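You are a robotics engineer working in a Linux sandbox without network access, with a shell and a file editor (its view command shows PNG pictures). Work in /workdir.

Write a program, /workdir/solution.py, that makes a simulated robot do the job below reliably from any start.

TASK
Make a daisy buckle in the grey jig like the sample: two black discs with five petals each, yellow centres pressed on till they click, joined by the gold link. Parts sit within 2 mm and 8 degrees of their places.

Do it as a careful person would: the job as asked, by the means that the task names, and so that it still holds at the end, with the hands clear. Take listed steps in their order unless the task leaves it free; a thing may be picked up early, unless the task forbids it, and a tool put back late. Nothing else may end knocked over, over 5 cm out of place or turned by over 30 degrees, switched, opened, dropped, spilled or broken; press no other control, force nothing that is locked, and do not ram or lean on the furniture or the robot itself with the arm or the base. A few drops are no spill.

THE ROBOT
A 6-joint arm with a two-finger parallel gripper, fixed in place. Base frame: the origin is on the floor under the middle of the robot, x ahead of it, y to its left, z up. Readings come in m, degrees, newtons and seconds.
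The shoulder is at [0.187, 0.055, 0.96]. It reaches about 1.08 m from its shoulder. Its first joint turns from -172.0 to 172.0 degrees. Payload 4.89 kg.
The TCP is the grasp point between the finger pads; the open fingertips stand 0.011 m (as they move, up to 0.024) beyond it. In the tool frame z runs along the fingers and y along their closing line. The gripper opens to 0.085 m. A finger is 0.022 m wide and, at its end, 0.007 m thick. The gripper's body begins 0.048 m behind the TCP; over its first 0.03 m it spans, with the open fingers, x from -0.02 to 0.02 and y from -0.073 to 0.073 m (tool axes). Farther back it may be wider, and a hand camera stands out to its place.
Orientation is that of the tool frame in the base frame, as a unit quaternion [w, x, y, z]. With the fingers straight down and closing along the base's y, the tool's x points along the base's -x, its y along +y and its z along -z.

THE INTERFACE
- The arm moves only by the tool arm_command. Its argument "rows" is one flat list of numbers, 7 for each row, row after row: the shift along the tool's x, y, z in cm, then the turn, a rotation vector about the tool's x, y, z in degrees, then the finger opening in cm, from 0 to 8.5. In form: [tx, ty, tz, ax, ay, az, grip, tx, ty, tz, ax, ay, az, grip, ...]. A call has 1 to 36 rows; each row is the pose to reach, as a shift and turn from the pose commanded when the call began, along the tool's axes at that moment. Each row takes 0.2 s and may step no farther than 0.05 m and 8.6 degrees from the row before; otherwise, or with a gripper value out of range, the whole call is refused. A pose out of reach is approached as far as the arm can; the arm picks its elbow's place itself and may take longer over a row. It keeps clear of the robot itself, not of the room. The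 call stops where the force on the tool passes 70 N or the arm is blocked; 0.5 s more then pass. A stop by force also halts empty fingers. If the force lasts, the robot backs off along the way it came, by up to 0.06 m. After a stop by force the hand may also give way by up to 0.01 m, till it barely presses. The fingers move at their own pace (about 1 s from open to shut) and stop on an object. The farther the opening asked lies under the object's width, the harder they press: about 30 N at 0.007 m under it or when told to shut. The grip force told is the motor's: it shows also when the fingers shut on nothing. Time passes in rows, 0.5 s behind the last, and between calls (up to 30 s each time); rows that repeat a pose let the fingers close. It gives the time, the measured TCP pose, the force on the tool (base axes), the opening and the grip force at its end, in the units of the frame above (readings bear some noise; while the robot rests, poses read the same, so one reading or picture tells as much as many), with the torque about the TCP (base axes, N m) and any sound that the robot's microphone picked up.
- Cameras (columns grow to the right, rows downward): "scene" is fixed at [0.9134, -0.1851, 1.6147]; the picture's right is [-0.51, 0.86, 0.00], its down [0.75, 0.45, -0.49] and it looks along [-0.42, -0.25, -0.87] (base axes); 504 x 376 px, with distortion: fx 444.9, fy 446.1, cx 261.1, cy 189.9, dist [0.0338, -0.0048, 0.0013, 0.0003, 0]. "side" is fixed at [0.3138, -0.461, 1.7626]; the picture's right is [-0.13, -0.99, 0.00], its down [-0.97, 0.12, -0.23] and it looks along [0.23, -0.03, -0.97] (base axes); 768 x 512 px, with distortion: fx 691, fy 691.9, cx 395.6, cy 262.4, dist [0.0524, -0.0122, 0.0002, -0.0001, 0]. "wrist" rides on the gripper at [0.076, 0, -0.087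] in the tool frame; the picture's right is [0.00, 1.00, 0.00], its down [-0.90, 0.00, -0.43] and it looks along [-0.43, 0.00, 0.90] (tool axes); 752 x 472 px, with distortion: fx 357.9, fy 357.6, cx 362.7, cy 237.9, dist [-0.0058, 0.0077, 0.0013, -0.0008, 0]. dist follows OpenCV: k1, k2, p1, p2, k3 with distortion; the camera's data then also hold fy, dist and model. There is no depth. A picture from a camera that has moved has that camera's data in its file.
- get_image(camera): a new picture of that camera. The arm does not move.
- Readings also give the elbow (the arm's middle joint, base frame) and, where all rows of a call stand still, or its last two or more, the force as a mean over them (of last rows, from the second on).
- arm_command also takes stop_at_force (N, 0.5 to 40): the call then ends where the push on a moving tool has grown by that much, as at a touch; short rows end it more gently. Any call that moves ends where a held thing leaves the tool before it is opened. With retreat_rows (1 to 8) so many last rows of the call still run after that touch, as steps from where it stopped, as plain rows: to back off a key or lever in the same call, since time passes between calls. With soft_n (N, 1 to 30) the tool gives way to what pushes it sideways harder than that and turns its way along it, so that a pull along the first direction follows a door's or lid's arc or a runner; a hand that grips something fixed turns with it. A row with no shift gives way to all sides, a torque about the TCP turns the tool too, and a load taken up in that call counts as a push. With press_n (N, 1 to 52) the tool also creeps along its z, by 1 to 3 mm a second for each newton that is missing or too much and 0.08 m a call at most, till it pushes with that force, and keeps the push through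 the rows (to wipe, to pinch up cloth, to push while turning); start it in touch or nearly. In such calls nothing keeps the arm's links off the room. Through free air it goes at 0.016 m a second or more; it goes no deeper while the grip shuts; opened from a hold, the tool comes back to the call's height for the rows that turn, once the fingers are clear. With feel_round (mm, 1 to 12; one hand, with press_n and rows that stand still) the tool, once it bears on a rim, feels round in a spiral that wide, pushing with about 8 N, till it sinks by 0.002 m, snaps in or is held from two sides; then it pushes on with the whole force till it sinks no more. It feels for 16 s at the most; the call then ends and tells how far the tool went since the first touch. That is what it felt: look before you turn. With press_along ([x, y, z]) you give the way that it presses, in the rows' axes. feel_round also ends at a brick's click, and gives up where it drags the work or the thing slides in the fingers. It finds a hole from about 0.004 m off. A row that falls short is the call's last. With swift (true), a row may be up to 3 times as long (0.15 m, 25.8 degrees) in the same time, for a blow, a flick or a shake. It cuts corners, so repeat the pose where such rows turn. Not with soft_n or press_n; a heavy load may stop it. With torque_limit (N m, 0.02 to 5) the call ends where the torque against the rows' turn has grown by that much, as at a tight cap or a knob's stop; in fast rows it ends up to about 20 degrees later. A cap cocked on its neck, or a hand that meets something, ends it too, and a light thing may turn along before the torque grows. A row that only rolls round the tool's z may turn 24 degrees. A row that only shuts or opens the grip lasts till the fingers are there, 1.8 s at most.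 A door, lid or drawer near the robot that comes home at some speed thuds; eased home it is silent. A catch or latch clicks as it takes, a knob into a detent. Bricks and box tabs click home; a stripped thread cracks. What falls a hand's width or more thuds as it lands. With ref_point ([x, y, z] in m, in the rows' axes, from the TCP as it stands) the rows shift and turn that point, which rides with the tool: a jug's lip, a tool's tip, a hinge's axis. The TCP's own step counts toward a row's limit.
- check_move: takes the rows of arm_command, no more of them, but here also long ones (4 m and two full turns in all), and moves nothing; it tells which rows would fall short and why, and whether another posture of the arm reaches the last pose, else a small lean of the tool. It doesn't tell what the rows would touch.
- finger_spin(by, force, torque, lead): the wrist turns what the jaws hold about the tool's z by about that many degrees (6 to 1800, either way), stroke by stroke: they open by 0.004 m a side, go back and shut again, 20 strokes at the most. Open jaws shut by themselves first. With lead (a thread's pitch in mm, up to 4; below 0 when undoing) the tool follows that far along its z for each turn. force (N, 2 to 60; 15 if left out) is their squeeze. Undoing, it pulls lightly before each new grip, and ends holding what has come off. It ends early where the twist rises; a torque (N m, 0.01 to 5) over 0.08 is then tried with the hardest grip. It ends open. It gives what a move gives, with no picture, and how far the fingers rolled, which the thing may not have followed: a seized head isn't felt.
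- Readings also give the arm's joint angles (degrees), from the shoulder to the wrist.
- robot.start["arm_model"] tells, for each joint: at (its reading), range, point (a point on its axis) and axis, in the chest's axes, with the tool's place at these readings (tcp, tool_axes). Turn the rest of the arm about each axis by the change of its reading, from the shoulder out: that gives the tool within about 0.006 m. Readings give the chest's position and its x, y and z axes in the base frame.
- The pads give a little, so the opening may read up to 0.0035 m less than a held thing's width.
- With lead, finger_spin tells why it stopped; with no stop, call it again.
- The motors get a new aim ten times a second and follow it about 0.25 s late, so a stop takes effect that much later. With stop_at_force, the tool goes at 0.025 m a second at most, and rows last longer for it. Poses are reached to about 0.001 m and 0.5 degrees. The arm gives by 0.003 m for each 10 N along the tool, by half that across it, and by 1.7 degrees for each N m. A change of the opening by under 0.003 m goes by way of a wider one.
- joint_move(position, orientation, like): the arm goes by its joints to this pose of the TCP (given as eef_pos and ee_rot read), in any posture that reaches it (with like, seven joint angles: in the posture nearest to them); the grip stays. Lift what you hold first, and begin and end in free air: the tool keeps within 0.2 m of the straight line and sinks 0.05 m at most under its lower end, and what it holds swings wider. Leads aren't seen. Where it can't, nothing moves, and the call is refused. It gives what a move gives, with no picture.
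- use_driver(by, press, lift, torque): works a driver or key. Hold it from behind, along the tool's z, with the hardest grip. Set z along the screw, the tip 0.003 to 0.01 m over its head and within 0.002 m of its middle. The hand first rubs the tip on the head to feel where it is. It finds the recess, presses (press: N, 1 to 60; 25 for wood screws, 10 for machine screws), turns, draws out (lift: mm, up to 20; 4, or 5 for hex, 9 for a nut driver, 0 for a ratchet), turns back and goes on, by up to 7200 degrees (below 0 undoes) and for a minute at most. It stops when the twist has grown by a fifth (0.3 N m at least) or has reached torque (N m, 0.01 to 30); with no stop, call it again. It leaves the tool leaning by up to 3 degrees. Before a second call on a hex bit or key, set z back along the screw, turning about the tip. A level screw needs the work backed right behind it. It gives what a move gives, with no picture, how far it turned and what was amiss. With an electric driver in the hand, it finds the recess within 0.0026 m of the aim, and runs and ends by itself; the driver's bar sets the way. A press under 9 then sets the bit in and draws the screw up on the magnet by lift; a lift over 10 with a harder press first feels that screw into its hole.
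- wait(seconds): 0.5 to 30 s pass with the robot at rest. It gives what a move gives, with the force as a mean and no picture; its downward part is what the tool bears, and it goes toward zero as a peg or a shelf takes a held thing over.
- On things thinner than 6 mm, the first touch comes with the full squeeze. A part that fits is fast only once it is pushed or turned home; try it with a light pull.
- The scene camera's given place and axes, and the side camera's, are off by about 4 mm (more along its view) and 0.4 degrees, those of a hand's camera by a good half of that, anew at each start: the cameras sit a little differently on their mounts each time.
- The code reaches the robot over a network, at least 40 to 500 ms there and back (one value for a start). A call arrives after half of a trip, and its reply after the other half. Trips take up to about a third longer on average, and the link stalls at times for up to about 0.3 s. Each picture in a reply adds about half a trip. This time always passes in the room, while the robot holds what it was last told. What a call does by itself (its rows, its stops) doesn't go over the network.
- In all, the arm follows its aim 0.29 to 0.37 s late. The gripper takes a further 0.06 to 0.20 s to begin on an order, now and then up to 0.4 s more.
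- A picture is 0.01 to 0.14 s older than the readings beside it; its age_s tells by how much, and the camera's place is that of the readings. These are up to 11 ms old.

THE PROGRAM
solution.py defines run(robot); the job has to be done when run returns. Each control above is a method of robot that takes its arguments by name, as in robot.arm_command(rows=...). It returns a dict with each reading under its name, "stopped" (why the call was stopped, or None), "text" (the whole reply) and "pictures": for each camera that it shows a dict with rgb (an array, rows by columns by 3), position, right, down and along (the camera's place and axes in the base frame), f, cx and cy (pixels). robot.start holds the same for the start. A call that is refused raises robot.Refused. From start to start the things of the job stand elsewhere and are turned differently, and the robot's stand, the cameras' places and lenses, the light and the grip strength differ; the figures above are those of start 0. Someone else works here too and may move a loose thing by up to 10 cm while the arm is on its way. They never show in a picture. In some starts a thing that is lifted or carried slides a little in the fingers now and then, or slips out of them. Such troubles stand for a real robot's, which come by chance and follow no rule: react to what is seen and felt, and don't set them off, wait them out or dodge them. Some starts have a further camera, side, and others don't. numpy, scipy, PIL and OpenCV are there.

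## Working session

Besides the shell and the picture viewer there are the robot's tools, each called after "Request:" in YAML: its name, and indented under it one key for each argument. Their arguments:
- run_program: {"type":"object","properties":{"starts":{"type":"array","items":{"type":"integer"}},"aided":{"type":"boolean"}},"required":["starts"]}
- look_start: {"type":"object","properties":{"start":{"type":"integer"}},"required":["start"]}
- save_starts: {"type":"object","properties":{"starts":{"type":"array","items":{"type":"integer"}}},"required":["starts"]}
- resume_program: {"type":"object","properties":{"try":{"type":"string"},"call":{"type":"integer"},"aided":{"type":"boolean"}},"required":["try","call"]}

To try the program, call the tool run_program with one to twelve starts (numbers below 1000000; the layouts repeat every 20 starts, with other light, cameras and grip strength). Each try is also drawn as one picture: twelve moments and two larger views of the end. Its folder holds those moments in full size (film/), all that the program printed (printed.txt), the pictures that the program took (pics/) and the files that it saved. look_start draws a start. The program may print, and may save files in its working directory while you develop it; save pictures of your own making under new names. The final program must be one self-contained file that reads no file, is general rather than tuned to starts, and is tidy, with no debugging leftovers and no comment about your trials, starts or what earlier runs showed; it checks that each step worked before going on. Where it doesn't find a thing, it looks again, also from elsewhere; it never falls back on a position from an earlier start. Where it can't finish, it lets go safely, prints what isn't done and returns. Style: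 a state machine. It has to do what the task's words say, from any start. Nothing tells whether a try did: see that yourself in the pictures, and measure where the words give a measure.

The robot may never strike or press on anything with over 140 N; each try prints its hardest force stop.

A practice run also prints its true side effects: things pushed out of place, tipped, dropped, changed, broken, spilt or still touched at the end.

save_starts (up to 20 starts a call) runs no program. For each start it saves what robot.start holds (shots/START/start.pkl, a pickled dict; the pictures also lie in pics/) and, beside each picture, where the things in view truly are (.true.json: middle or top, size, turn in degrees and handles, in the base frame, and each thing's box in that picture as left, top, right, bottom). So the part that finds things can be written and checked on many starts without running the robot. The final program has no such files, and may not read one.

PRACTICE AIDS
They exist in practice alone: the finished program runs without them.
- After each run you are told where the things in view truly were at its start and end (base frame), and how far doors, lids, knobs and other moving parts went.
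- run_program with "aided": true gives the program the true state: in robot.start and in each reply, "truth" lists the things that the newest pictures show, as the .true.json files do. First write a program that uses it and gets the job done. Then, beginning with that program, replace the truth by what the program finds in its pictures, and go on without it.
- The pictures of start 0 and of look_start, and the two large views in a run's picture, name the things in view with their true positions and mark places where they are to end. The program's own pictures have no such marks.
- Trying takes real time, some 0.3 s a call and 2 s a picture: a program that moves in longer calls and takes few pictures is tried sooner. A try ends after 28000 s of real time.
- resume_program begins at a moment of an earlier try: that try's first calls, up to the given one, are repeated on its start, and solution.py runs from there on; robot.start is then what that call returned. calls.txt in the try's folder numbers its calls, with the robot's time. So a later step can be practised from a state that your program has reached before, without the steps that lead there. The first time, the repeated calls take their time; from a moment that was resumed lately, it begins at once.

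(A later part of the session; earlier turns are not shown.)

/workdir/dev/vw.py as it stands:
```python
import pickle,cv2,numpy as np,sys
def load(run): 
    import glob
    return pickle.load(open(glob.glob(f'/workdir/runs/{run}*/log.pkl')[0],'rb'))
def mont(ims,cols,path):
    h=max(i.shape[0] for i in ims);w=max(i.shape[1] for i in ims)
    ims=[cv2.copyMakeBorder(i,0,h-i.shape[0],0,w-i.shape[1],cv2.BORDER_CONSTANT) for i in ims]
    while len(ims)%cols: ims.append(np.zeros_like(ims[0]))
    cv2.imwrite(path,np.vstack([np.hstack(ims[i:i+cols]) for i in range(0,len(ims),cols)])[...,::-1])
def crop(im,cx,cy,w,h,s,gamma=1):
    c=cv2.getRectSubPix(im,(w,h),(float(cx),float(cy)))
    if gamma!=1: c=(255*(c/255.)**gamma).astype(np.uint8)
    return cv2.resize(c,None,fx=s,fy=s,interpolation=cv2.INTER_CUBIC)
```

```bash
cd /workdir; cat src/p5_job.py; cat dev/hook.py
```

```text
# ---------------------------------------------------------------- the job

SURVEYS = [(-90, -30, range(-270, 400, 110)),      # camera heading, line before the jig, stations along it
           (90, -10, range(-160, 520, 110)),
           (0, 20, range(-250, 500, 120)),
           (-60, -90, range(-250, 500, 120))]
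FEELING = [(0, 0)] + [tuple(radius * heading(angle)[:2]) for radius, angles in
                      ((0.8, (0, 180, 90, 270)), (1.3, (45, 225, 135, 315)), (1.7, (0, 180, 90, 270)))
                      for angle in angles]
TRAVEL_HEIGHTS = (50, 70, 95, 130, 165)        # of the fingertips over the table
MOST_SETBACKS = 25
MOST_TRANSFERS = 70


class Job:
    """The state machine. Each state is a method that does one step, checks it and returns the next state."""

    def __init__(self, robot):
        self.arm = Arm(robot)
        self.fixed_cameras = [name for name in robot.start["pictures"] if name != "wrist"]
        self.refused = robot.Refused
        self.mount = np.zeros(6)
        self.offsets = []
        self.place = self.planner = None
        self.rough_jig = None
        self.part = None          # the part in work
        self.transfer = None      # where it is going, while it is between the fingers
        self.setbacks = self.transfers = self.surveys = 0

    def run(self):
        state = self.find_jig
        while state:
            debug(self, "STATE", state.__name__)  # DBG
            try:
                state = state()
            except (Setback, self.refused) as setback:
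                print("Setback:", setback)
                self.setbacks += 1
                state = self.recover if self.setbacks <= MOST_SETBACKS else self.finish
                if self.setbacks > MOST_SETBACKS + 3:
                    return self.report()

    # ---- getting about

    def above(self, pose, height):
        """The pose raised till the fingertips are that high over the table, and drawn in to within reach."""
        lowest = pose(fingertips(self.arm.width))[:, 2].min()
        if lowest > TABLE + height - 6:
            return pose
        raised = pose.shifted((TABLE + height - lowest) * UP)
        inward = unit(at_height(self.arm.kinematics.points[0] - pose.p, 0))
        nearer = (raised.shifted(step * inward) for step in (0, 4, 8, 16, 32, -16, -32, 64))
        return next((pose for pose in nearer if self.arm.reaches(pose)), raised)

    def is_clear(self, pose, height):
        """Whether the hand keeps that high over the table and off the clutter."""
        points = pose(hand_points(self.arm.width))
        if self.place is None:
            return points[:, 2].min() > TABLE + 80
        return points[:, 2].min() > TABLE + height and self.place.is_clear(points)

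    def way_is_clear(self, start, end):
        ends = [self.arm.kinematics.solve(pose) for pose in (start, end)]
        if ends[0] is None or ends[1] is None:
            return False
        steps = 4 + int(np.abs(ends[1] - ends[0]).max() / 6 + spacing(start.p, end.p) / 20)
        return all(self.is_clear(self.arm.kinematics.forward(joints)[0], 39) for joints in np.linspace(*ends, steps))

    def rise(self, height=TRAVEL_HEIGHTS[0]):
        """Lift the hand straight out of the work, and on to that height."""
        arm = self.arm
        goal = self.above(arm.aim, height)
        if not arm.reaches(goal):
            arm.shift(goal.p - arm.aim.p, 20.0)
            return
        if spacing(goal.p, arm.aim.p) > 1 and arm.reaches(arm.aim.shifted(20 * UP)):
            arm.move(arm.aim.shifted(20 * UP))
        if goal is not arm.aim:
            arm.move(goal)

    def travel(self, goal):
        """Go up, across and down, as low as the things on the table allow."""
        for height in TRAVEL_HEIGHTS if self.place else TRAVEL_HEIGHTS[-2:]:
            over_goal = self.above(goal, height)
            if self.way_is_clear(self.above(self.arm.aim, height), over_goal):
                break
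        if height > 70 and self.place: debug(self, "travel at", height)  # DBG
        self.rise(height)
        if over_goal is not goal:
            self.arm.move(over_goal)
        self.arm.move(goal)

    def view(self):
        """A picture from the hand, set in the frame of the arm's readings."""
        picture = dict(self.arm.picture())
        self.offsets.append(np.array(picture["position"]) - self.arm.pose(CAMERA_AT) / 1000)
        picture["position"] = picture["position"] - np.median(self.offsets, axis=0)
        debug_view(self, picture)  # DBG
        return View(picture, self.mount, self.arm.width)

    def look(self, point, yaws, leans=(25, 15, 5, -5, -15, -25), distance=170.0):
        """A picture of the point, from the first of these directions that the hand can take; else None."""
        for farther in (0, 12, 45, 95):
            for lean in leans:
                for yaw in yaws:
                    R = hand_down(yaw, lean)
                    pose = Pose(point + 12 * heading(yaw) - R @ (CAMERA_AT + (distance + farther) * CAMERA_ALONG), R)
                    if self.is_clear(pose, 44) and self.arm.reaches(pose):
                        self.travel(pose)
                        return self.view()
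        return None

    def outward(self, point):
        return bearing(point - self.arm.kinematics.points[0])

    def overview(self, middle, number):
        yaw, line, stations = SURVEYS[number % len(SURVEYS)]
        self.arm.grip(0)
        views = [self.look(middle + (line, y, 0), (yaw, 0.7 * yaw), (20, 10, 0, -10, -20), 300) for y in stations]
        return [view for view in views if view]

    # ---- states

    def find_jig(self):
        """Find the jig roughly, with a fixed camera or else from above."""
        ahead = np.array([650.0, -350.0, TABLE])
        cameras = self.fixed_cameras + [None]
        camera = cameras[self.setbacks % len(cameras)]
        views = [View(self.arm.picture(camera))] if camera else self.overview(ahead, self.setbacks)
        self.rough_jig, clearness = Plan(ahead, (350, 450), 3.0).find_slab(views, JIG_HALF, JIG_TOP)
        debug(self, "rough", self.rough_jig and self.rough_jig.p, clearness)  # DBG
        if clearness < 0.25:
            raise Setback("the jig does not show")
        return self.measure_jig

    def measure_jig(self):
        """Measure the jig from many sides, which also tells how the camera sits on the hand."""
        survey = self.overview(self.rough_jig.p, 0)
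        plan = Plan(self.rough_jig.p, (260, 450), 3.0)
        jig, _ = plan.find_slab(survey, JIG_HALF, JIG_TOP)
        if jig is None:
            raise Setback("the jig is not where it seemed to be")
        self.arm.grip(85)
        out = self.outward(jig.p)
        close = [self.look(jig.p + JIG_TOP * UP, (yaw,), (lean, lean - 8, lean - 16), distance) for yaw, lean, distance in
                 ((out - 130, 10, 230), (-90, 25, 200), (-90, 0, 190), (out, -25, 190), (0, 0, 190), (70, 10, 190))]
        views = survey + [view for view in close if view]
        found = fit(JIG_EDGES, jig, views, reaches=(12, 9, 6, 4), mount=np.zeros(6))
        found = fit(JIG_EDGES, found.pose, views, reaches=(3, 2, 1.5), mount=found.mount)
        debug(self, "jig", found.pose.p, found.pose.yaw, found.score, found.mount, len(views))  # DBG
        if found.score < 0.55:
            raise Setback("the jig's edges do not match")
        self.mount = found.mount
        tile, _ = plan.find_slab(survey, TILE_HALF, TILE_TOP)
        tile = tile and fit(TILE_EDGES, tile, survey, reaches=(6, 4, 2))
        debug(self, "tile", tile.pose.p, tile.pose.yaw, tile.score)  # DBG
        self.place = Workplace(found.pose, tile.pose if tile and tile.score > 0.35 else None)
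        self.planner = Planner(self.arm, self.place)
        for view in views:
            self.place.carve(view)
        self.list_parts(survey)
        return self.choose

    def list_parts(self, views):
        place = self.place
        parts = place.search(views, Plan(place.jig.p + (-15, 65, 0), (205, 470), 1.5), 8)
        place.loose = [part for part in parts if not any(same_thing(part, other) for other in place.seated())]
        place.map_clutter()
        debug_parts(self)  # DBG

    def survey(self):
        """Look over the table again, each time from elsewhere."""
        self.surveys += 1
        views = self.overview(self.place.jig.p, self.surveys)
        for view in views:
            self.place.carve(view)
        self.list_parts(views)
        return self.check_jig

    def choose(self):
        """Decide what to do next: clear the jig of strays, press a centre home or fetch the next part."""
        place = self.place
        strays = [part for part in place.loose if place.on_jig(part.pose.p)]
        seat = next((seat for seat in place.seats if not seat.filled or seat.kind is CENTRE and not seat.clicked), None)
        if self.transfers >= MOST_TRANSFERS or not (seat or strays):
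            return self.finish
        if not strays and seat.filled:
            return self.press
        parts = strays or [part for part in place.loose if part.kind.tint == seat.kind.tint
                           and (part.kind is seat.kind or not part.sure)
                           and (self.surveys or part.score > 0.6 or not place.among_supplies(part.pose.p))]
        if not parts:
            return self.survey if self.surveys < 2 * len(SURVEYS) else self.finish
        self.part = max(parts, key=lambda part: part.score - 0.3 * place.among_supplies(part.pose.p))
        return self.inspect

    def inspect(self):
        """Look at the part from close by, and from more sides if it does not plainly stand upright."""
        place, point, tint = self.place, self.part.pose.p, self.part.kind.tint
        place.loose = [part for part in place.loose if part is not self.part]
        self.arm.grip(68 if tint == BLACK else 22)
        view = self.look(point, self.outward(point) + np.array([0, -45, 45, -80, 80]))
        if view is None:
            raise Setback("a part lies where the hand cannot look at it")
        part = identify([view], tint, point, place.floor)
        debug_part(self, f"inspect {place.shows(view, part)}", part, view)  # DBG
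        if part.score < (0.65 if place.among_supplies(point) else 0.45) or not place.shows(view, part):
            return self.choose
        if part.lie != "upright" or part.score < part.kind.plain:
            yaw = bearing(part.pose.R[:, 2]) if part.lie == "side" else part.pose.yaw + 90
            others = [self.look(part.pose.p, side + np.array([0, 30, -30]), (-12, 0), 160) for side in (yaw, yaw + 180)]
            views = [view] + [other for other in others if other]
            part = identify(views, tint, part.pose.p, place.floor)
            if part.lie != "side" and part.score < part.kind.plain - 0.08:
                part.lie = "leaning"
            for other in views: debug_part(self, "again", part, other)  # DBG
            if part.score < 0.3:
                return self.choose
        part.sure = True
        place.loose = [other for other in place.loose if not same_thing(part, other)] + [part]
        place.map_clutter()
        wanted = self.open_seats(part.kind) or place.on_jig(part.pose.p)
        self.part = part
        return self.pick if wanted else self.choose

    def open_seats(self, kind):
        """The empty seats for this kind, if it is its turn."""
        empty = [seat for seat in self.place.seats if not seat.filled]
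        return [seat for seat in empty if seat.kind is kind is empty[0].kind]

    def pick(self):
        """Take hold of the part, if it is still there, and lift it."""
        arm, part = self.arm, self.part
        self.transfers += 1
        self.place.loose = [other for other in self.place.loose if other is not part]
        transfer = self.planner.plan(part, self.open_seats(part.kind))
        grasp = transfer.grasp
        debug(self, "plan", "seat" if transfer.seat else "down", "lean", grasp.lean, "cost", grasp.cost, "w", grasp.width, grasp.opening, "yaw", bearing(-grasp.hand.R[:, 0]), "to", transfer.release.p, bearing(-transfer.release.R[:, 0]))  # DBG
        arm.grip(grasp.opening)
        self.travel(grasp.hand.shifted(25 * UP))
        view = self.view()
        still = fit(part.kind.shape, part.pose, [view], channels=part.kind.channels)
        debug_part(self, f"pre seen {still.seen:.2f} d {spacing(still.pose.p, part.pose.p):.2f} shows {self.place.shows(view, part)}", Part(part.kind, still.pose, part.lie, still.score), view)  # DBG
        if still.score < 0.2 or spacing(still.pose.p, part.pose.p) > 3:
            raise Setback(f"the {part.kind.name} has gone from its place")
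        arm.settle(grasp.hand)
        if np.linalg.norm(arm.force) > 6:
            raise Setback("the fingers came down on something")
        self.transfer = transfer
        arm.grip(max(grasp.width - 7, 0))
        held = arm.pose.inverse() @ part.pose
        grasp.held = Pose(held.p * (1, 0, 1) + grasp.held.p * (0, 1, 0), held.R)
        debug(self, "grip", arm.width, "want", grasp.width, "err", arm.pose.p - grasp.hand.p, arm.force)  # DBG
        self.rise()
        self.check_grip()
        fits = abs(arm.width - grasp.width) < 2.0
        if transfer.seat and not fits:
            raise Setback(f"the {part.kind.name} sits askew in the fingers")
        return self.insert if transfer.seat else self.set_down

    def holding(self):
        return self.transfer is not None and self.arm.width > self.arm.opening + 2

    def check_grip(self):
        if not self.holding():
            raise Setback(f"the {self.part.kind.name} is not between the fingers")

    def insert(self):
        """Carry the part to its seat, see that it has not slid, and feel it into place."""
        arm, kind = self.arm, self.part.kind
        grasp, seat, goal = self.transfer.grasp, self.transfer.seat, self.transfer.target
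        self.travel(self.transfer.release.shifted(14 * UP))
        self.check_grip()
        view = self.view()
        expected = arm.pose @ grasp.held
        seen = fit(kind.shape, expected, [view], reaches=(6, 4, 2, 1.5), channels=kind.channels)
        slid = spacing(seen.pose.p, expected.p)
        debug_part(self, f"hand seen {seen.seen:.2f} d {np.round((seen.pose.p - expected.p) @ arm.pose.R, 2)} yaw {wrap(seen.pose.yaw - expected.yaw):.1f} w {arm.width:.1f}", Part(kind, seen.pose, "upright", seen.score), view)  # DBG
        if slid > 2.0 or seen.score < 0.3:
            raise Setback(f"the {kind.name} has slid in the fingers")
        hand = self.transfer.release
        enough = 2.0 if kind is CENTRE else 0.0      # the fingers stop over the petals; the press does the rest
        for x, y in FEELING:
            arm.settle(hand.shifted(goal.R @ (x, y, 0) + (kind.entry + 1.7) * UP))
            at = arm.pose(grasp.held.p) - goal.p  # DBG
            touched = arm.lower(kind.entry + 1.7 + (-enough or 1.5))
            self.check_grip()
            high = arm.pose(grasp.held.p)[2] - goal.p[2]
            debug(self, "feel", kind.name, np.round((x, y), 1), "from", at @ goal.R, "to", (arm.pose(grasp.held.p) - goal.p) @ goal.R, touched, arm.sounds)  # DBG
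            if high < enough + 0.9:
                break
        else:
            raise Setback(f"the {kind.name} does not go into its place")
        arm.grip(grasp.width + (8 if kind is DISC else 4))
        seat.filled, seat.found, self.transfer = True, goal, None
        self.surveys, self.planner.variety = 0, 0.0
        self.rise()
        return self.check_jig

    def set_down(self):
        """Put the held part on a free spot of the table, and have another look at it there."""
        arm, grasp, release = self.arm, self.transfer.grasp, self.transfer.release
        self.travel(release.shifted(9 * UP))
        self.check_grip()
        touched = arm.lower(11.0)
        debug(self, "down", touched, arm.pose.p - release.p, arm.width)  # DBG
        self.part = Part(self.part.kind, Pose.level(arm.pose(grasp.held.p), 0))
        arm.grip(min(arm.width + 9, 85))
        self.transfer = None
        self.rise()
        return self.inspect

    def press(self):
        """Press a centre home with the shut fingertips, till it clicks."""
        arm, place = self.arm, self.place
        seat = next(seat for seat in place.seats if seat.kind is CENTRE and seat.filled and not seat.clicked)
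        top = place.seat_pose(seat).p + 6.1 * UP
        hands = [Pose(top + finger_reach(0) * UP, hand_down(self.outward(top) + turned, lean))
                 for lean in (0, -5) for turned in (0, 45, -45)]
        hand = next((hand for hand in hands if self.planner.workable(hand)), hands[-1])
        arm.grip(0)
        for force in (15.0, 28.0):
            self.travel(hand.shifted(8 * UP))
            arm.sounds.clear()
            arm.lower(8 + 0.45 * force, force)
            high = arm.pose.p[2] - hand.p[2]
            debug(self, "press", high, arm.force, arm.stopped, arm.sounds)  # DBG
            if arm.sounds:
                break
        self.rise()
        if high > 1.0:
            seat.filled = False
            raise Setback("a centre does not click home")
        seat.clicked = True
        return self.check_jig

    def sits(self, seat, view):
        """False if the picture shows that the seat's part does not sit right; else notes where it sits."""
        kind, pose = seat.kind, self.place.seat_pose(seat)
        found = fit(SUNK_SHAPES.get(kind, kind.shape), seat.found if kind is DISC else pose, [view])
        turned = 0 if kind is CENTRE else abs(wrap(found.pose.yaw - pose.yaw))
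        right = found.score > 0.4 and spacing(found.pose.p, pose.p) < 2.0 and turned < 13
        debug_seat(self, seat, found, pose, turned, view, right)  # DBG
        if right and found.seen > 0.9:
            seat.found = found.pose
        return right or found.seen < 0.6

    def check_jig(self):
        """See that all that was seated still sits right, and that nothing else lies on the jig."""
        place = self.place
        middle = place.jig.p + 16 * UP
        view = self.look(middle, (0, -25, -50))
        if view is None:
            raise Setback("the hand cannot look at the jig")
        doubtful = [seat for seat in place.seats if seat.filled and not self.sits(seat, view)]
        for seat in doubtful:
            second = self.look(place.seat_pose(seat).p, (-60, -90, 60, 90)) or view
            seat.filled = self.sits(seat, second)
            seat.clicked &= seat.filled
        strays = [part for part in place.search([view], Plan(middle, (100, 100), 1.5), 22)
                  if place.on_jig(part.pose.p) and not any(same_thing(part, other) for other in place.seated())]
        for part in strays: debug_part(self, "stray", part, view)  # DBG
        place.loose = [part for part in place.loose if not place.on_jig(part.pose.p)] + strays
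        return self.choose

    def recover(self):
        """After a setback: put down what is held, come clear and look again."""
        arm = self.arm
        if self.place is None:
            return self.find_jig
        self.planner.variety += 1.5
        arm.shift(12 * UP)
        self.rise()
        if self.holding():
            self.transfer = self.planner.setting_down(self.transfer.grasp) or self.transfer
            return self.set_down
        self.transfer = None
        return self.survey

    def finish(self):
        """Let go of anything held and bring the hand clear of the work."""
        if self.holding():
            self.recover()()
        self.rise(170)
        self.arm.grip(85)
        return self.report

    def report(self):
        seats = self.place.seats if self.place else []
        missing = [seat.kind.name for seat in seats if not seat.filled or seat.kind is CENTRE and not seat.clicked]
        if missing:
            print("Not done:", ", ".join(f"{missing.count(name)} x {name}" for name in dict.fromkeys(missing)))
        else:
            print("The buckle is assembled." if seats else "Not done: the jig was not found.")
        debug_end(self)  # DBG


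def run(robot):
    Job(robot).run()


import json as _json
np.set_printoptions(precision=2, suppress=True, linewidth=200)
_VIEWS = []
_CROPS = []
_SEATS = []


def debug(job, *a):
    if _SEATS:
        print("  seats", " ".join(_SEATS)); _SEATS.clear()
    if a[0] == "STATE":
        job._state = a[1]
        if a[1] in ("choose", "inspect", "pick", "insert", "check_jig"): return
    print(f"[{len(_VIEWS)}]", *[f"{x:.2f}" if isinstance(x, (float, np.floating)) else x for x in a])


def debug_view(job, picture):
    _VIEWS.append(dict(pic={k: np.asarray(v).tolist() for k, v in picture.items() if k != "rgb"}, width=job.arm.width,
                       p=job.arm.pose.p.tolist(), R=job.arm.pose.R.tolist(), state=job._state, mount=job.mount.tolist()))
    _json.dump(_VIEWS, open("views.json", "w"))


def _crop(view, shape, pose, text, size):
    pts, n = shape.edges(pose, view)
    uv = view.project(pose(pts)); c = np.round(view.project(pose.p)); s = 160 / size
    im = cv2.getRectSubPix(np.uint8(np.clip(view.rgb, 0, 255)), (size, size), (float(c[0]), float(c[1])))
    im = cv2.resize(im, (160, 160), interpolation=cv2.INTER_CUBIC)
    for q, ok in zip((uv - c + size / 2) * s - 0.5, view.sees(uv)):
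        if 0 <= q[0] < 159 and 0 <= q[1] < 159: im[int(round(q[1])), int(round(q[0]))] = (255, 0, 0) if ok else (0, 0, 255)
    cv2.putText(im, text, (2, 10), 0, 0.36, (0, 255, 0), 1)
    _CROPS.append(im)
    ims = _CROPS + [0 * im] * (-len(_CROPS) % 10)
    cv2.imwrite("crops.png", np.vstack([np.hstack(ims[i:i + 10]) for i in range(0, len(ims), 10)])[..., ::-1])


def debug_part(job, what, part, view):
    debug(job, what, part.kind.name, part.lie, part.score, (part.pose.p - job.place.jig.p), f"yaw {part.pose.yaw:.0f}", f"mark {mark_evidence(view, part):.1f}")
    _VIEWS[-1].setdefault("parts", []).append(dict(what=what, kind=part.kind.name, p=part.pose.p.tolist(), R=part.pose.R.tolist()))
    _crop(view, part.kind.shape, part.pose, f"{len(_VIEWS)} {what[:4]} {part.lie[:4]} {part.score:.2f}", 240 if part.kind is DISC else 80)


def debug_parts(job):
    debug(job, "loose", [(p.kind.name[0], round(p.score, 2), *np.round(p.pose.p - job.place.jig.p)[:2].astype(int).tolist()) for p in job.place.loose])


def debug_seat(job, seat, found, pose, turned, view, right):
    _SEATS.append(f"{seat.kind.name[0]}{'' if right else '!!'}:{found.score:.2f}/{spacing(found.pose.p, pose.p):.1f}/{turned:.0f}")
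    if not right:
        _crop(view, SUNK_SHAPES.get(seat.kind, seat.kind.shape), found.pose, f"{len(_VIEWS)} seat {found.score:.2f}", 200 if seat.kind is DISC else 80)


def debug_end(job):
    print("END setbacks", job.setbacks, "transfers", job.transfers, "pictures", len(_VIEWS), "sounds", job.arm.sounds)
```

```bash
cd /workdir; cat dev/lib.py; cat dev/brief.py; ls runs shots dev
```

```text
import sys,glob,json,pickle,os,time
import cv2,numpy as np
from vw import mont,crop
SRC=''.join(open(f).read() for f in sorted(glob.glob('/workdir/src/p*.py')))
exec(compile(SRC,'SRC','exec'))
open('/tmp/SRC.py','w').write(SRC)
def dataset(pat='01[56]_start*'):
    return sorted(glob.glob('/workdir/runs/'+pat),key=lambda d:int(d.split('start')[-1]))
def entries(d):
    L=json.load(open(d+'/log.json'))
    for n,e in enumerate(L): e['file']=f'{d}/d{n:03d}.png'; e['n']=n
    return L
def view(e,mount=None):
    return View(dict(e['pic'],rgb=cv2.imread(e['file'])[...,::-1].copy()),mount,e['width'])
def label(im,s,col=(255,0,0),at=(3,12),sc=0.4):
    im=np.ascontiguousarray(im); cv2.putText(im,str(s),at,0,sc,col,1); return im
def u8(im): return np.clip(im,0,255).astype(np.uint8)
def overlay(v,model,pose,s=3,size=None,gamma=0.8):
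    P,n=model.edges(pose,v); uv=v.project(pose(P)); c=np.round((uv.min(0)+uv.max(0))/2)
    w,h=size if size else (np.ptp(uv,axis=0)+20).astype(int)
    im=crop(u8(v.rgb),*c,int(w),int(h),s,gamma)
    for q,m,ok in zip((uv-c+[w/2,h/2])*s-0.5,n,v.sees(uv)): cv2.line(im,tuple(np.round(q).astype(int)),tuple(np.round(q+2*m).astype(int)),(255,0,0) if ok else (0,0,255),1)
    return im
def bias(L): return np.mean([1000*np.array(e['pic']['position'])-np.array(e['p'])-np.array(e['R'])@CAMERA_AT for e in L[:10]],0)
def mkview(e,mount,b):
    return View(dict(e['pic'],position=np.array(e['pic']['position'])-b/1000,rgb=cv2.imread(e['file'])[...,::-1].copy()),mount,e['width'])
NAMES={'white petal':PETAL,'black buckle disc':DISC,'gold link':LINK,'yellow daisy centre':CENTRE}
np.set_printoptions(precision=2,suppress=True,linewidth=170)
def setup(d):
    m,b,jp,jy,tp,ty=pickle.load(open('/workdir/dev/mounts.pkl','rb'))[d]
    J,T=Pose.level(jp,jy),Pose.level(tp,ty)
    def ground(p):
        for P,h,t in ((J,JIG_HALF,11),(T,TILE_HALF,6)):
            if np.all(abs(P.inverse()(p)[:2])<h): return 750+t
        return 750
    return entries(d),m,b,J,T,ground
def truths(L):
    T={}
    for e in L[:10]:
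        for t in e['truth']:
            if t['name'] in NAMES: T[t['name'],tuple(t['centre'])]=t
    return list(T.values())
def tpos(t):
    return 1000*np.array(t['centre'])-(5.5*heading(t['yaw'])+3*UP if 'disc' in t['name'] else 0)
def runviews(d):
    V=json.load(open(f'/workdir/runs/{d}/views.json'))
    fs=[f for f in sorted(glob.glob(f'/workdir/runs/{d}/pics/*_wrist.png'),key=lambda f:int(os.path.basename(f).split('_')[0])) if not os.path.basename(f).startswith('000_')]
    for e,f in zip(V,fs): e['file']=f
    return V
def rview(e,mount=None):
    return View(dict(e['pic'],rgb=cv2.imread(e['file'])[...,::-1].copy()),np.array(e['mount'] if mount is None else mount),e['width'])
def runplace(d):
    import re
    t=open(f'/workdir/runs/{d}/printed.txt').read()
    f=lambda w:[float(x) for x in re.findall(r'-?\d+\.?\d*',re.findall(r'\] '+w+r' (\[.*)',t)[-1])]
    j,ti=f('jig'),f('tile')
    return Workplace(Pose.level(j[:3],j[3]),Pose.level(ti[:3],ti[3])),np.array(j[5:11])
KN={k.name:k for k in KINDS}
def rpart(q): return Part(KN[q['kind']],Pose(np.array(q['p']),np.array(q['R'])))
import sys,re
# compact log: one line per inspection
out=[];cur=''
for l in open(f'/workdir/runs/{sys.argv[1]}/printed.txt'):
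    l=l.rstrip()
    m=re.match(r'\[(\d+)\] (.*)',l); n,b=(m.group(1),m.group(2)) if m else ('',l)
    num=lambda s:[float(x) for x in re.findall(r'-?\d+\.?\d*',s)]
    if b.startswith('inspect'):
        out.append(cur); w=b.split(); v=num(b[b.index('['):]); cur=f'{n}: {w[2][0]} {w[3][:4]} {w[4]} ({v[0]:.0f},{v[1]:.0f})y{v[3]:.0f}'+('' if w[1]=='True' else ' NOSHOW'); last=''
    elif b.startswith('again'):
        w=b.split(); v=num(b[b.index('['):]); s=f' >{w[2][:4]} {w[3]} y{v[3]:.0f} m'
        cur+=('' if s==last else s)+f'{v[4]:+.0f}'; last=s
    elif b.startswith('plan'): w=b.split(); cur+=f' | {w[1]} l{w[3]} c{float(w[5]):.0f} w{float(w[7]):.0f}'
    elif b.startswith('pre '): w=b.split(); cur+=f' pre {w[9]}/{w[4]}'
    elif b.startswith('grip'): cur+=' g'+b.split()[1][:-1]
    elif b.startswith('hand'): v=num(b); cur+=f' hand {v[1]:.1f},{v[2]:.1f},{v[4]:.0f} s{v[6]:.2f} feel'
    elif b.startswith('feel'): cur+=f' {num(b[b.index(" to "):])[2]:.1f}'
    elif b.startswith('Setback'): cur+=' !!'+b[8:48]
    elif b.startswith('STATE survey'): cur+=' SURVEY'
    elif b.startswith('press'): cur+=' press '+b.split()[1]+b[-9:]
    elif '!!' in b: cur+=' '+' '.join(w for w in b.split() if '!!' in w)
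    elif b.startswith(('stray','jig','END','Not done')): cur+=' ['+b[:60]+']'
out.append(cur)
a,b=(int(x) for x in sys.argv[2:4]) if len(sys.argv)>2 else (0,999)
print('\n'.join(out[a:b]))
dev:
ba.py
base.py
brief.py
c1.py
cam.py
e1.py
e2.py
e3.py
e4.py
e5.py
e6.py
e7.py
e8.py
e9.py
geo.py
hook.py
kin.py
lib.py
mounts.pkl
t_feel.py
t_identify.py
t_plan.py
t_survey.py
vw.py

runs:
002_start8
003_start0
004_start0
005_start13
006_start0
007_start0
008_start0
009_start0
009_start4
009_start6
010_start0
010_start4
011_start0
011_start20
012_start0
012_start20
013_start20
014_start20
015_start2
015_start9
016_start11
016_start13
016_start14
016_start15
016_start16
016_start18
016_start19
016_start3
016_start5
016_start6
016_start7
016_start8
017_start21
017_start40
018_start100
018_start102
018_start108
018_start109
018_start113
018_start118

shots:
0
1
10
11
12
13
14
15
16
17
18
19
2
3
4
5
6
7
8
9
```

View /workdir/start0/pics/000_side.png

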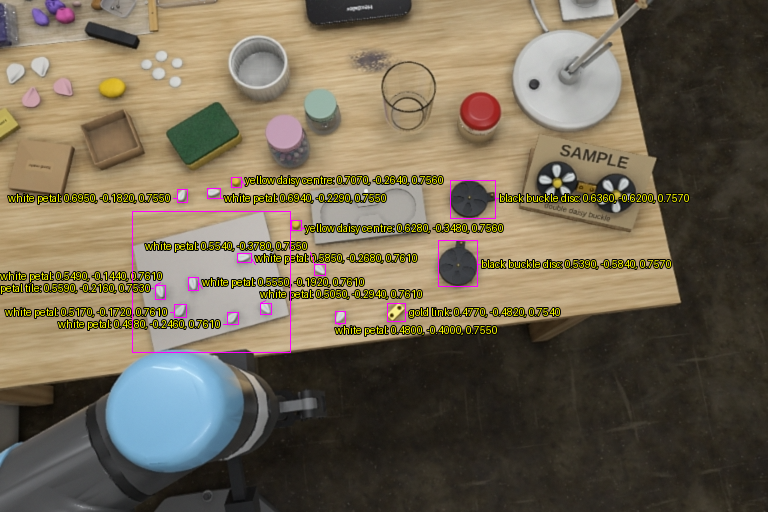

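```bash
cd /workdir; python3 dev/brief.py 018_start113 0 45 | cut -c1-220
```

```text
 [jig [ 684.86 -410.45  750.  ] 89.97 0.83 [-0.28 -1.22 -0.62 ]
14: d upri 0.96 (-83,-165)y95 | seat l0 c0 w58 pre 0.86/0.28 g57.5 hand -0.8,-0.1,0 s0.75 feel -0.4
18: d upri 0.91 (0,-165)y-70 | seat l0 c1 w58 pre 0.81/0.67 g57.4 hand -1.0,-0.1,-1 s0.80 feel 0.0
22: p upri 0.56 (70,258)y-24 >lean 0.59 y-3 m+1+1+1 | down l-12 c2 w12 pre 0.64/0.32 g11.8
26: p upri 0.63 (-86,392)y-176 >lean 0.57 y178 m+1+1+1 | down l0 c0 w12 pre 0.66/1.03 g12.1
30: p upri 0.54 (-88,392)y-122 >lean 0.51 y-122 m+1+1+1 | down l0 c0 w12 pre 0.73/0.85 g12.1
34: p upri 0.57 (-88,391)y92 >lean 0.54 y93 m+1+1+1 | down l0 c0 w12 pre 0.64/0.68 g12.0
38: p upri 0.61 (-87,392)y60 >lean 0.55 y58 m+1+1+1 | down l0 c0 w12 pre 0.70/0.73 g12.1
42: p upri 0.55 (-88,391)y-120 >side 0.47 y-111 m+0+1+0 | down l0 c0 w18 pre 0.51/0.62 g18.7
46: p side 0.84 (-86,386)y-180 >side 0.64 y-180 m+0+0+1 | down l0 c0 w18 pre 0.76/0.76 g18.5
50: p upri 0.90 (-88,372)y-17 | seat l0 c0 w12 pre 0.62/0.15 g11.9 hand 0.1,-0.4,-0 s0.92 feel -0.2
54: p upri 0.59 (-17,388)y76 >lean 0.50 y75 m+1+1+1 | down l0 c0 w12 pre 0.63/0.58 g12.1
58: p upri 0.70 (-8,407)y-149 >lean 0.58 y-149 m+1+1+1 | down l0 c0 w12 pre 0.77/0.75 g12.2
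62: p upri 0.76 (-56,424)y-4 >lean 0.55 y-3 m+1+1+1 | down l0 c0 w12 pre 0.71/0.31 g12.0
66: p upri 0.62 (-72,424)y-58 >lean 0.45 y-69 m+1+1-1 | down l0 c0 w12 pre 0.61/0.62 g11.9
70: p upri 0.65 (-70,423)y-19 >lean 0.55 y-18 m+1+1+1 | down l0 c0 w12 pre 0.57/0.75 g12.2
74: p upri 0.69 (-72,424)y-150 >lean 0.54 y-149 m+1+1+1 | down l0 c0 w12 pre 0.80/0.81 g12.2
78: p upri 0.69 (-72,424)y-150 >lean 0.62 y-151 m+1+1+1 | down l0 c0 w12 pre 0.77/0.70 g12.1
82: p upri 0.64 (-71,424)y151 >lean 0.52 y151 m+1+1+1 | down l0 c0 w12 pre 0.53/0.94 g11.7
86: p upri 0.54 (-72,424)y121 >lean 0.59 y122 m+1+1+1 | down l0 c0 w12 pre 0.66/1.10 g11.9
90: p upri 0.53 (-70,424)y-31 >lean 0.59 y-31 m+1+1+1 | down l0 c0 w12 pre 0.63/0.41 g11.9
94: p upri 0.66 (-70,424)y-172 >lean 0.49 y-180 m+1+1+1 | down l0 c0 w12 pre 0.66/0.86 g12.2
98: p upri 0.55 (-70,424)y-30 >lean 0.50 y-31 m+1+1+1 | down l0 c0 w12 pre 0.68/0.68 g12.1
102: p upri 0.64 (-72,424)y126 >lean 0.47 y124 m+1+0+1 | down l0 c0 w12 pre 0.62/0.74 g12.1
106: p upri 0.56 (-72,424)y121 >lean 0.59 y120 m+1+1+1 | down l0 c0 w12 pre 0.67/1.12 g12.1
110: p upri 0.67 (-72,424)y-151 >lean 0.54 y-151 m+1+1+1 | down l0 c0 w12 pre 0.77/0.95 g12.1
114: p upri 0.67 (-70,424)y-173 >lean 0.47 y179 m+1+1+1 | down l0 c0 w12 pre 0.63/0.75 g12.0
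118: p upri 0.57 (-72,424)y-122 >side 0.47 y-113 m+0+1+0 | down l0 c0 w18 pre 0.41/0.45 g18.6
122: p side 0.81 (-88,420)y151 >side 0.61 y151 m+0+0+1 | down l0 c0 w18 pre 0.69/0.41 g18.3
126: p upri 0.90 (-73,420)y-48 | seat l0 c0 w12 pre 0.51/0.46 g11.9 hand 0.1,-0.2,1 s0.92 feel 0.1
130: p upri 0.71 (-106,72)y115 >lean 0.52 y115 m+1+1+0 | down l0 c0 w12 pre 0.58/0.62 g11.9
134: p upri 0.68 (-136,71)y-0 >lean 0.50 y-1 m+1+1+1 | down l0 c1 w12 pre 0.51/0.50 g11.8
138: p upri 0.85 (-136,-57)y-119 | seat l0 c0 w12 pre 0.62/0.85 g12.2 hand -0.1,-0.3,-2 s0.87 feel -0.2
142: p side 0.57 (-148,303)y-126 >side 0.45 y-110 m+0+1+0 | down l0 c0 w18 pre 0.60/0.41 g18.5
146: p side 0.88 (-85,387)y-174 >side 0.62 y-174 m+0+0+1 | down l0 c0 w18 pre 0.81/0.46 g18.6
150: p upri 0.95 (-87,395)y20 | seat l0 c0 w12 pre 0.69/0.37 g12.0 hand -0.6,-0.1,-6 s0.84 feel -0.2
154: p side 0.77 (17,333)y-170 >side 0.62 y-170 m+0+0+1 | down l0 c0 w18 pre 0.80/0.11 g11.6 !! the petal is not between the fingers SURVEY
166: p upri 0.91 (-59,272)y121 | seat l0 c1 w12 pre 0.58/0.98 g11.9 hand -0.9,-0.1,2 s0.89 feel 1.9 2.6 1.9 -0.2
170: p upri 0.88 (-46,148)y11 | seat l0 c0 w12 pre 0.50/0.10 g12.1 hand -0.4,-0.2,-2 s0.92 feel 2.3 2.8 -0.3
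174: p upri 0.94 (-98,244)y-6 | seat l0 c0 w12 pre 0.47/0.18 g11.9 hand -0.1,0.1,-3 s0.91 feel 0.0
178: p upri 0.92 (-98,196)y11 | seat l0 c0 w12 pre 0.44/0.50 g11.9 hand -0.5,0.1,-2 s0.92 feel -0.4
182: p upri 0.90 (-46,196)y13 | seat l0 c0 w12 pre 0.54/0.67 g12.0 hand -0.1,-0.1,-2 s0.89 feel 2.6 2.7 2.5 2.3 2.6 2.5 -0.1 SURVEY
194: p side 0.51 (34,132)y92 >side 0.33 y93 m+0+0+0 | down l0 c0 w18 pre 0.27/0.15 g10.9 !! the petal is not between the fingers SURVEY
206: p side 0.78 (109,-47)y151 >side 0.65 y148 m+0+0+1 | down l0 c9 w18 !! a move was the force on the tool passed SURVEY
217: p side 0.90 (109,-46)y146 >side 0.64 y149 m+0+0+1 | down l0 c9 w18 pre 0.78/0.46 g18.5
```

```bash
cd /workdir; python3 dev/brief.py 017_start40 | cut -c1-200; cat dev/t_plan.py; cat dev/t_survey.py
```

```text
 [jig [ 635.33 -460.04  750.  ] 89.91 0.88 [-0.95  0.65  1.2  ]
14: u 0.96 [-101.58 (-102,-122)y-16 NOSHOW | seat l0 c0 w58 pre 0.84/0.25 g57.2 hand 0.1,-0.1,-0 s0.75 feel 2.7 0.0 [stray petal upright 0.44 [ 35.97 -35.29  16.  ] yaw -100 mar] [stray petal upright 
18: s 0.40 [ (36,-45)y91 NOSHOW
19: s 0.38 [36.78 (37,23)y-90 NOSHOW
20: u 0.17 [ (13,-155)y-112 NOSHOW
21: u 0.19 [ (95,109)y-75 NOSHOW SURVEY
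30: u 0.97 [ (-81,-197)y-85 NOSHOW | seat l0 c0 w58 pre 0.84/0.26 g57.2 hand -0.3,-0.3,-0 s0.81 feel 0.4 [stray petal upright 0.48 [35.94 35.16 16.  ] yaw 100 mark -1] [stray petal upright 0.41 [ 35.9
34: s 0.50 [36.91 (37,41)y90 NOSHOW >lean 0.28 y-97 m+0+0+0
37: s 0.41 [ (36,-45)y91 NOSHOW
38: s 0.51 [36.83 (37,75)y90 NOSHOW >lean 0.23 y109 m+0+0+0
41: u 0.87 [-81.2 (-81,82)y39 NOSHOW | seat l0 c0 w12 pre 0.62/0.32 g12.1 hand -0.2,-0.2,2 s0.93 feel 1.8 0.0 [stray petal upright 0.40 [ 34.9  -35.27  16.  ] yaw 120 mark]
45: f 0.53 [ (24,-38)y119 NOSHOW
46: u 0.93 [ (60,278)y151 NOSHOW | seat l0 c1 w12 pre 0.77/0.23 g12.0 hand -0.1,0.1,1 s0.92 feel 1.8 1.8 2.0 2.3 1.6 2.6 1.7 -0.2 [stray petal upright 0.42 [ 35.46 -39.58  16.  ] yaw -100 mar]
50: f 0.53 [ (24,-38)y119 NOSHOW
51: u 0.97 [-155.35 (-155,60)y-37 NOSHOW | seat l0 c0 w12 pre 0.65/0.39 g12.1 hand 0.2,-0.0,-0 s0.94 feel -0.0
55: u 0.94 [ (59,230)y91 NOSHOW | seat l-7 c2 w12 pre 0.58/0.67 g12.2 hand -0.3,-0.4,-2 s0.91 feel -0.1 [stray petal upright 0.43 [ 35.8  -38.47  16.  ] yaw -100 mar]
59: s 0.48 [ (36,-39)y91 NOSHOW >lean 0.25 y-111 m+0+0+0
62: u 0.94 [-50.06 (-50,192)y90 NOSHOW | seat l0 c0 w12 pre 0.65/0.03 g12.0 hand -0.5,-0.3,-0 s0.95 feel -0.3 [stray petal upright 0.41 [ 35.84 -36.6   16.  ] yaw 120 mark]
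66: s 0.42 [ (36,-43)y91 NOSHOW
67: u 0.95 [-80.53 (-81,268)y9 NOSHOW | seat l0 c0 w12 pre 0.52/0.46 g12.1 hand -0.2,0.1,-1 s0.93 feel -0.3
71: u 0.96 [-86.72 (-87,315)y13 NOSHOW | seat l0 c0 w12 pre 0.61/0.37 g11.9 hand -0.2,-0.2,1 s0.93 feel -0.2 [stray petal upright 0.39 [ 35.84 -40.    16.  ] yaw -100 mar]
75: f 0.32 [ (37,-46)y108 NOSHOW
76: u 0.93 [-117.48 (-117,288)y140 NOSHOW | seat l0 c1 w12 pre 0.65/0.12 g12.0 hand -0.3,-0.2,0 s0.93 feel 2.2 2.4 -0.2 [stray petal upright 0.41 [ 35.85 -40.    16.  ] yaw -100 mar]
80: s 0.39 [ (36,-45)y90 NOSHOW
81: u 0.92 [-130.41 (-130,165)y32 NOSHOW | seat l0 c0 w12 pre 0.57/0.33 g12.1 hand 0.0,0.1,0 s0.94 feel 1.8 -0.3 [stray petal upright 0.41 [ 35.83 -39.07  16.  ] yaw -100 mar]
85: s 0.47 [ (37,-40)y91 NOSHOW >lean 0.29 y-111 m-1+1-0
88: s 0.38 [ (100,-210)y-95 NOSHOW
89: u 0.95 [-137.2 (-137,214)y128 NOSHOW | seat l0 c1 w12 pre 0.67/0.10 g11.8 hand -1.0,0.2,-1 s0.93 feel -0.1
93: u 0.95 [ (72,196)y3 NOSHOW | seat l0 c0 w13 pre 0.69/0.30 g12.5 hand 0.0,-0.1,2 s0.74 feel 2.6 press -0.10 ['snap'] [stray petal upright 0.42 [36.46 36.52 16.  ] yaw 100 mark -1] [stray petal upri
98: s 0.60 [36.89 (37,46)y90 NOSHOW >lean 0.23 y-109 m+0+0+0
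101: u 0.44 [ (2,2)y15 NOSHOW
102: u 0.97 [ (-7,111)y17 NOSHOW | seat l0 c0 w13 pre 0.91/0.43 g12.1 hand -0.3,-0.4,4 s0.85 feel 2.4 press -0.20, 'snap'] [stray petal upright 0.42 [36.43 34.61 16.  ] yaw 100 mark -0] [stray petal u
107: s 0.51 [36.96 (37,44)y90 NOSHOW >lean 0.26 y-108 m+0+0+0
110: u 0.42 [ (2,2)y17 NOSHOW SURVEY [stray petal upright 0.40 [12.2  -6.34 16.  ] yaw -80 mark -1]
119: s 0.40 [13.1 (13,-6)y88 NOSHOW SURVEY [stray petal upright 0.43 [12.57 -7.86 16.  ] yaw -60 mark -1]
128: s 0.41 [13.31 (13,-5)y87 NOSHOW SURVEY [stray petal upright 0.43 [12.58 -6.91 16.  ] yaw -80 mark -1] [stray petal upright 0.41 [35.51 36.48 16.  ] yaw 100 mark -1]
137: u 0.45 [ (2,2)y16 NOSHOW
138: s 0.54 [37.08 (37,45)y90 NOSHOW >lean 0.27 y-110 m+0+0+0 SURVEY [stray petal upright 0.40 [12.18 -6.33 16.  ] yaw -80 mark -1]
149: s 0.40 [13.26 (13,5)y88 NOSHOW SURVEY [stray petal upright 0.45 [12.58 -5.96 16.  ] yaw -80 mark -1]
158: s 0.39 [13.27 (13,6)y-89 NOSHOW SURVEY p!!:0.69/0.4/7 p!!:0.00/0.0/0
168: s 0.35 [160.6 (161,137)y42 NOSHOW SURVEY [stray petal upright 0.79 [ -0.99 -59.18  21.3 ] yaw -80 mark] [stray petal upright 0.42 [12.23  5.   16.  ] yaw -80 mark -1] [stray petal upright 0.42 [3
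177: u 0.97 [ (-1,-60)y-89 NOSHOW | seat l0 c0 w12 pre 0.83/1.24 g11.9 hand 1.6,0.3,-0 s0.91 feel 2.1 2.1 2.0 2.1 2.0 2.1 1.9 2.0 2.1 2.1 2.1 2.1 1.9 !! the petal does not go into its place
180: u 0.90 [-119.95 (-120,40)y58 NOSHOW | seat l0 c0 w12 pre 0.64/0.36 g12.0 hand -0.2,0.0,0 s0.94 feel 2.6 2.7 2.5 2.6 2.2 2.5 2.1 2.6 2.6 2.4 2.4 2.6 -0.1 [stray petal upright 0.43 [ 35.84 -39.05  
184: s 0.44 [ (36,-42)y-91 NOSHOW SURVEY [stray petal upright 0.43 [36.45 36.49 16.  ] yaw 120 mark -1] [stray petal upright 0.41 [12.58 -5.97 16.  ] yaw -80 mark -1]
193: s 0.54 [36.79 (37,45)y89 NOSHOW >lean 0.25 y-110 m+0+0+0
196: s 0.51 [ (3,2)y-2 NOSHOW SURVEY [stray petal upright 0.44 [12.58 -6.9  16.  ] yaw -80 mark -1] [stray petal upright 0.41 [36.48 34.96 16.  ] yaw 100 mark -1]
205: s 0.40 [13.42 (13,5)y88 NOSHOW
206: s 0.50 [36.75 (37,45)y90 NOSHOW >lean 0.26 y-115 m+0+0+0 SURVEY [stray petal upright 0.42 [36.47 35.57 16.  ] yaw 100 mark -1] [stray petal upright 0.40 [12.23  5.   16.  ] yaw 80 mark -1.]
217: s 0.54 [37.03 (37,42)y-90 NOSHOW >lean 0.22 y-111 m+0+0+0
220: u 0.42 [ (2,2)y16 NOSHOW SURVEY [stray petal upright 0.41 [35.53 35.53 16.  ] yaw 100 mark -1] [stray petal upright 0.39 [12.57 -7.85 16.  ] yaw -60 mark -1]
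229: s 0.53 [36.93 (37,44)y90 NOSHOW >lean 0.25 y-105 m+0+0+0
232: s 0.41 [13.25 (13,5)y88 NOSHOW SURVEY SURVEY [stray petal upright 0.41 [12.58 -6.9  16.  ] yaw -80 mark -1]
249: f 0.46 [ (4,2)y22 NOSHOW SURVEY [stray petal upright 0.41 [12.26  5.   16.  ] yaw 100 mark -1] [stray petal upright 0.41 [34.98 34.04 16.  ] yaw -120 mark -]
258: s 0.41 [13.45 (13,-6)y-88 NOSHOW
259: s 0.52 [37.04 (37,47)y-90 NOSHOW >lean 0.24 y116 m+0+0+0 SURVEY [stray petal upright 0.42 [35.92 34.96 16.  ] yaw 100 mark -1] [stray petal upright 0.40 [12.57 -7.85 16.  ] yaw -60 mark -1]
270: s 0.54 [37.04 (37,43)y-90 NOSHOW >lean 0.26 y-110 m+0+0+0
273: s 0.54 [ (2,2)y-3 NOSHOW [Not done: 1 x link] [END setbacks 1 transfers 16 pictures 273 sounds ['snap', 'sn]
import sys; sys.path.insert(0,'/workdir/dev')
from lib import *
class Rb: pass
for d in dataset():
    L,m,b,J,T,ground=setup(d); V=[mkview(e,m,b) for e in L if e['name'] in('survey','jig')]
    r=Rb(); r.start=pickle.load(open(f"/workdir/shots/{d.split('start')[-1]}/start.pkl",'rb')); r.start.setdefault('stopped',None); A=Arm(r)
    W=Workplace(J,T); P=Plan(J.p+[-25,70,0],(200,470),1.5)
    parts=[]
    for e in L:
        if e['name']!='inspect': continue
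        q=identify([mkview(e,m,b)],NAMES[e['t']['name']].tint,tpos(e['t']),W.floor)
        if q.score<0.5 or any(same_thing(q,o) for o in parts): continue
        if q.lie=='upright' and q.score<q.kind.plain-0.08: q.lie='leaning'
        parts.append(q)
    W.loose=list(parts)
    for v in V: W.carve(v)
    W.map_clutter(); PL=Planner(A,W); out=[]; t0=time.time()
    for k in KINDS:
        for q in [q for q in parts if q.kind is k]:
            W.loose.remove(q)
            for it in range(5):
                seats=[s for s in W.seats if s.kind is k and not s.filled]
                if not seats: break
                try: tr=PL.plan(q,seats)
                except Setback as e: out.append(f'FAIL {k.name} {q.lie}'); break
                g=tr.grasp
                if tr.seat:
                    tr.seat.filled=True; tr.seat.found=tr.target
                    if g.cost>2.5 or g.lean: out.append(f'{k.name[0]} c{g.cost:.1f} l{g.lean}')
                    break
                lean=round(tr.release.tilt-180)
                out.append(f'[{k.name[0]} {q.lie} c{g.cost:.1f} l{g.lean} w{g.width:.0f} ->{(tr.target.p-J.p)[:2].round()} y{bearing(-tr.release.R[:,0]):.0f} t{180-tr.release.tilt:.0f}]')
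                if q.lie=='flipped' and abs(lean)>60:
                    top=tr.target.R[:,2]; R=rot('z',bearing(top)+(90 if k is PETAL else 0))@k.rests['side'][0]
                    q=Part(k,k.shape.resting(tr.target.p,R,750),'side')
                elif q.lie in('side','flipped') and abs(lean)<60: q=Part(k,tr.target,q.lie)
                else: q=Part(k,k.shape.resting(tr.target.p,rot('z',tr.target.yaw),750))
        if k is DISC:
            for s in W.discs:
                if not s.filled: s.filled=True; s.found=W.seat_pose(s)
            W.map_clutter()
    print(d[-7:],len(parts),f'r{spacing(J.p,(60,0)):.0f} {time.time()-t0:.0f}s',*out)
import sys; sys.path.insert(0,'/workdir/dev')
from lib import *
for d in dataset():
    L,m,b,J,T,ground=setup(d); V=[mkview(e,m,b) for e in L if e['name'] in('survey','jig')]; t0=time.time()
    W=Workplace(J,T); P=Plan(J.p+[-25,70,0],(200,470),1.5); TR=truths(L)
    W.loose=W.search(V[:3],P,8); t1=time.time()
    for v in V: W.carve(v)
    W.map_clutter()
    miss=[(t['name'][-6:],(tpos(t)-J.p)[:2].round().tolist(),t['tilt']) for t in TR if not any(p.kind.tint==NAMES[t['name']].tint and spacing(p.pose.p,tpos(t))<9 for p in W.loose)]
    tm=lambda p:[t for t in TR if p.kind.tint==NAMES[t['name']].tint and spacing(p.pose.p,tpos(t))<9]
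    ph=[(p.kind.name,round(p.score,2),(p.pose.p-J.p)[:2].round().tolist()) for p in W.loose if not tm(p)]
    wrong=[p.kind.name for p in W.loose if tm(p) and NAMES[tm(p)[0]['name']] is not p.kind]
    print(d[-7:],round(t1-t0,1),round(time.time()-t1,1),'min',round(min(p.score for p in W.loose if tm(p)),2),'miss',miss,'phantom',ph,wrong)
```

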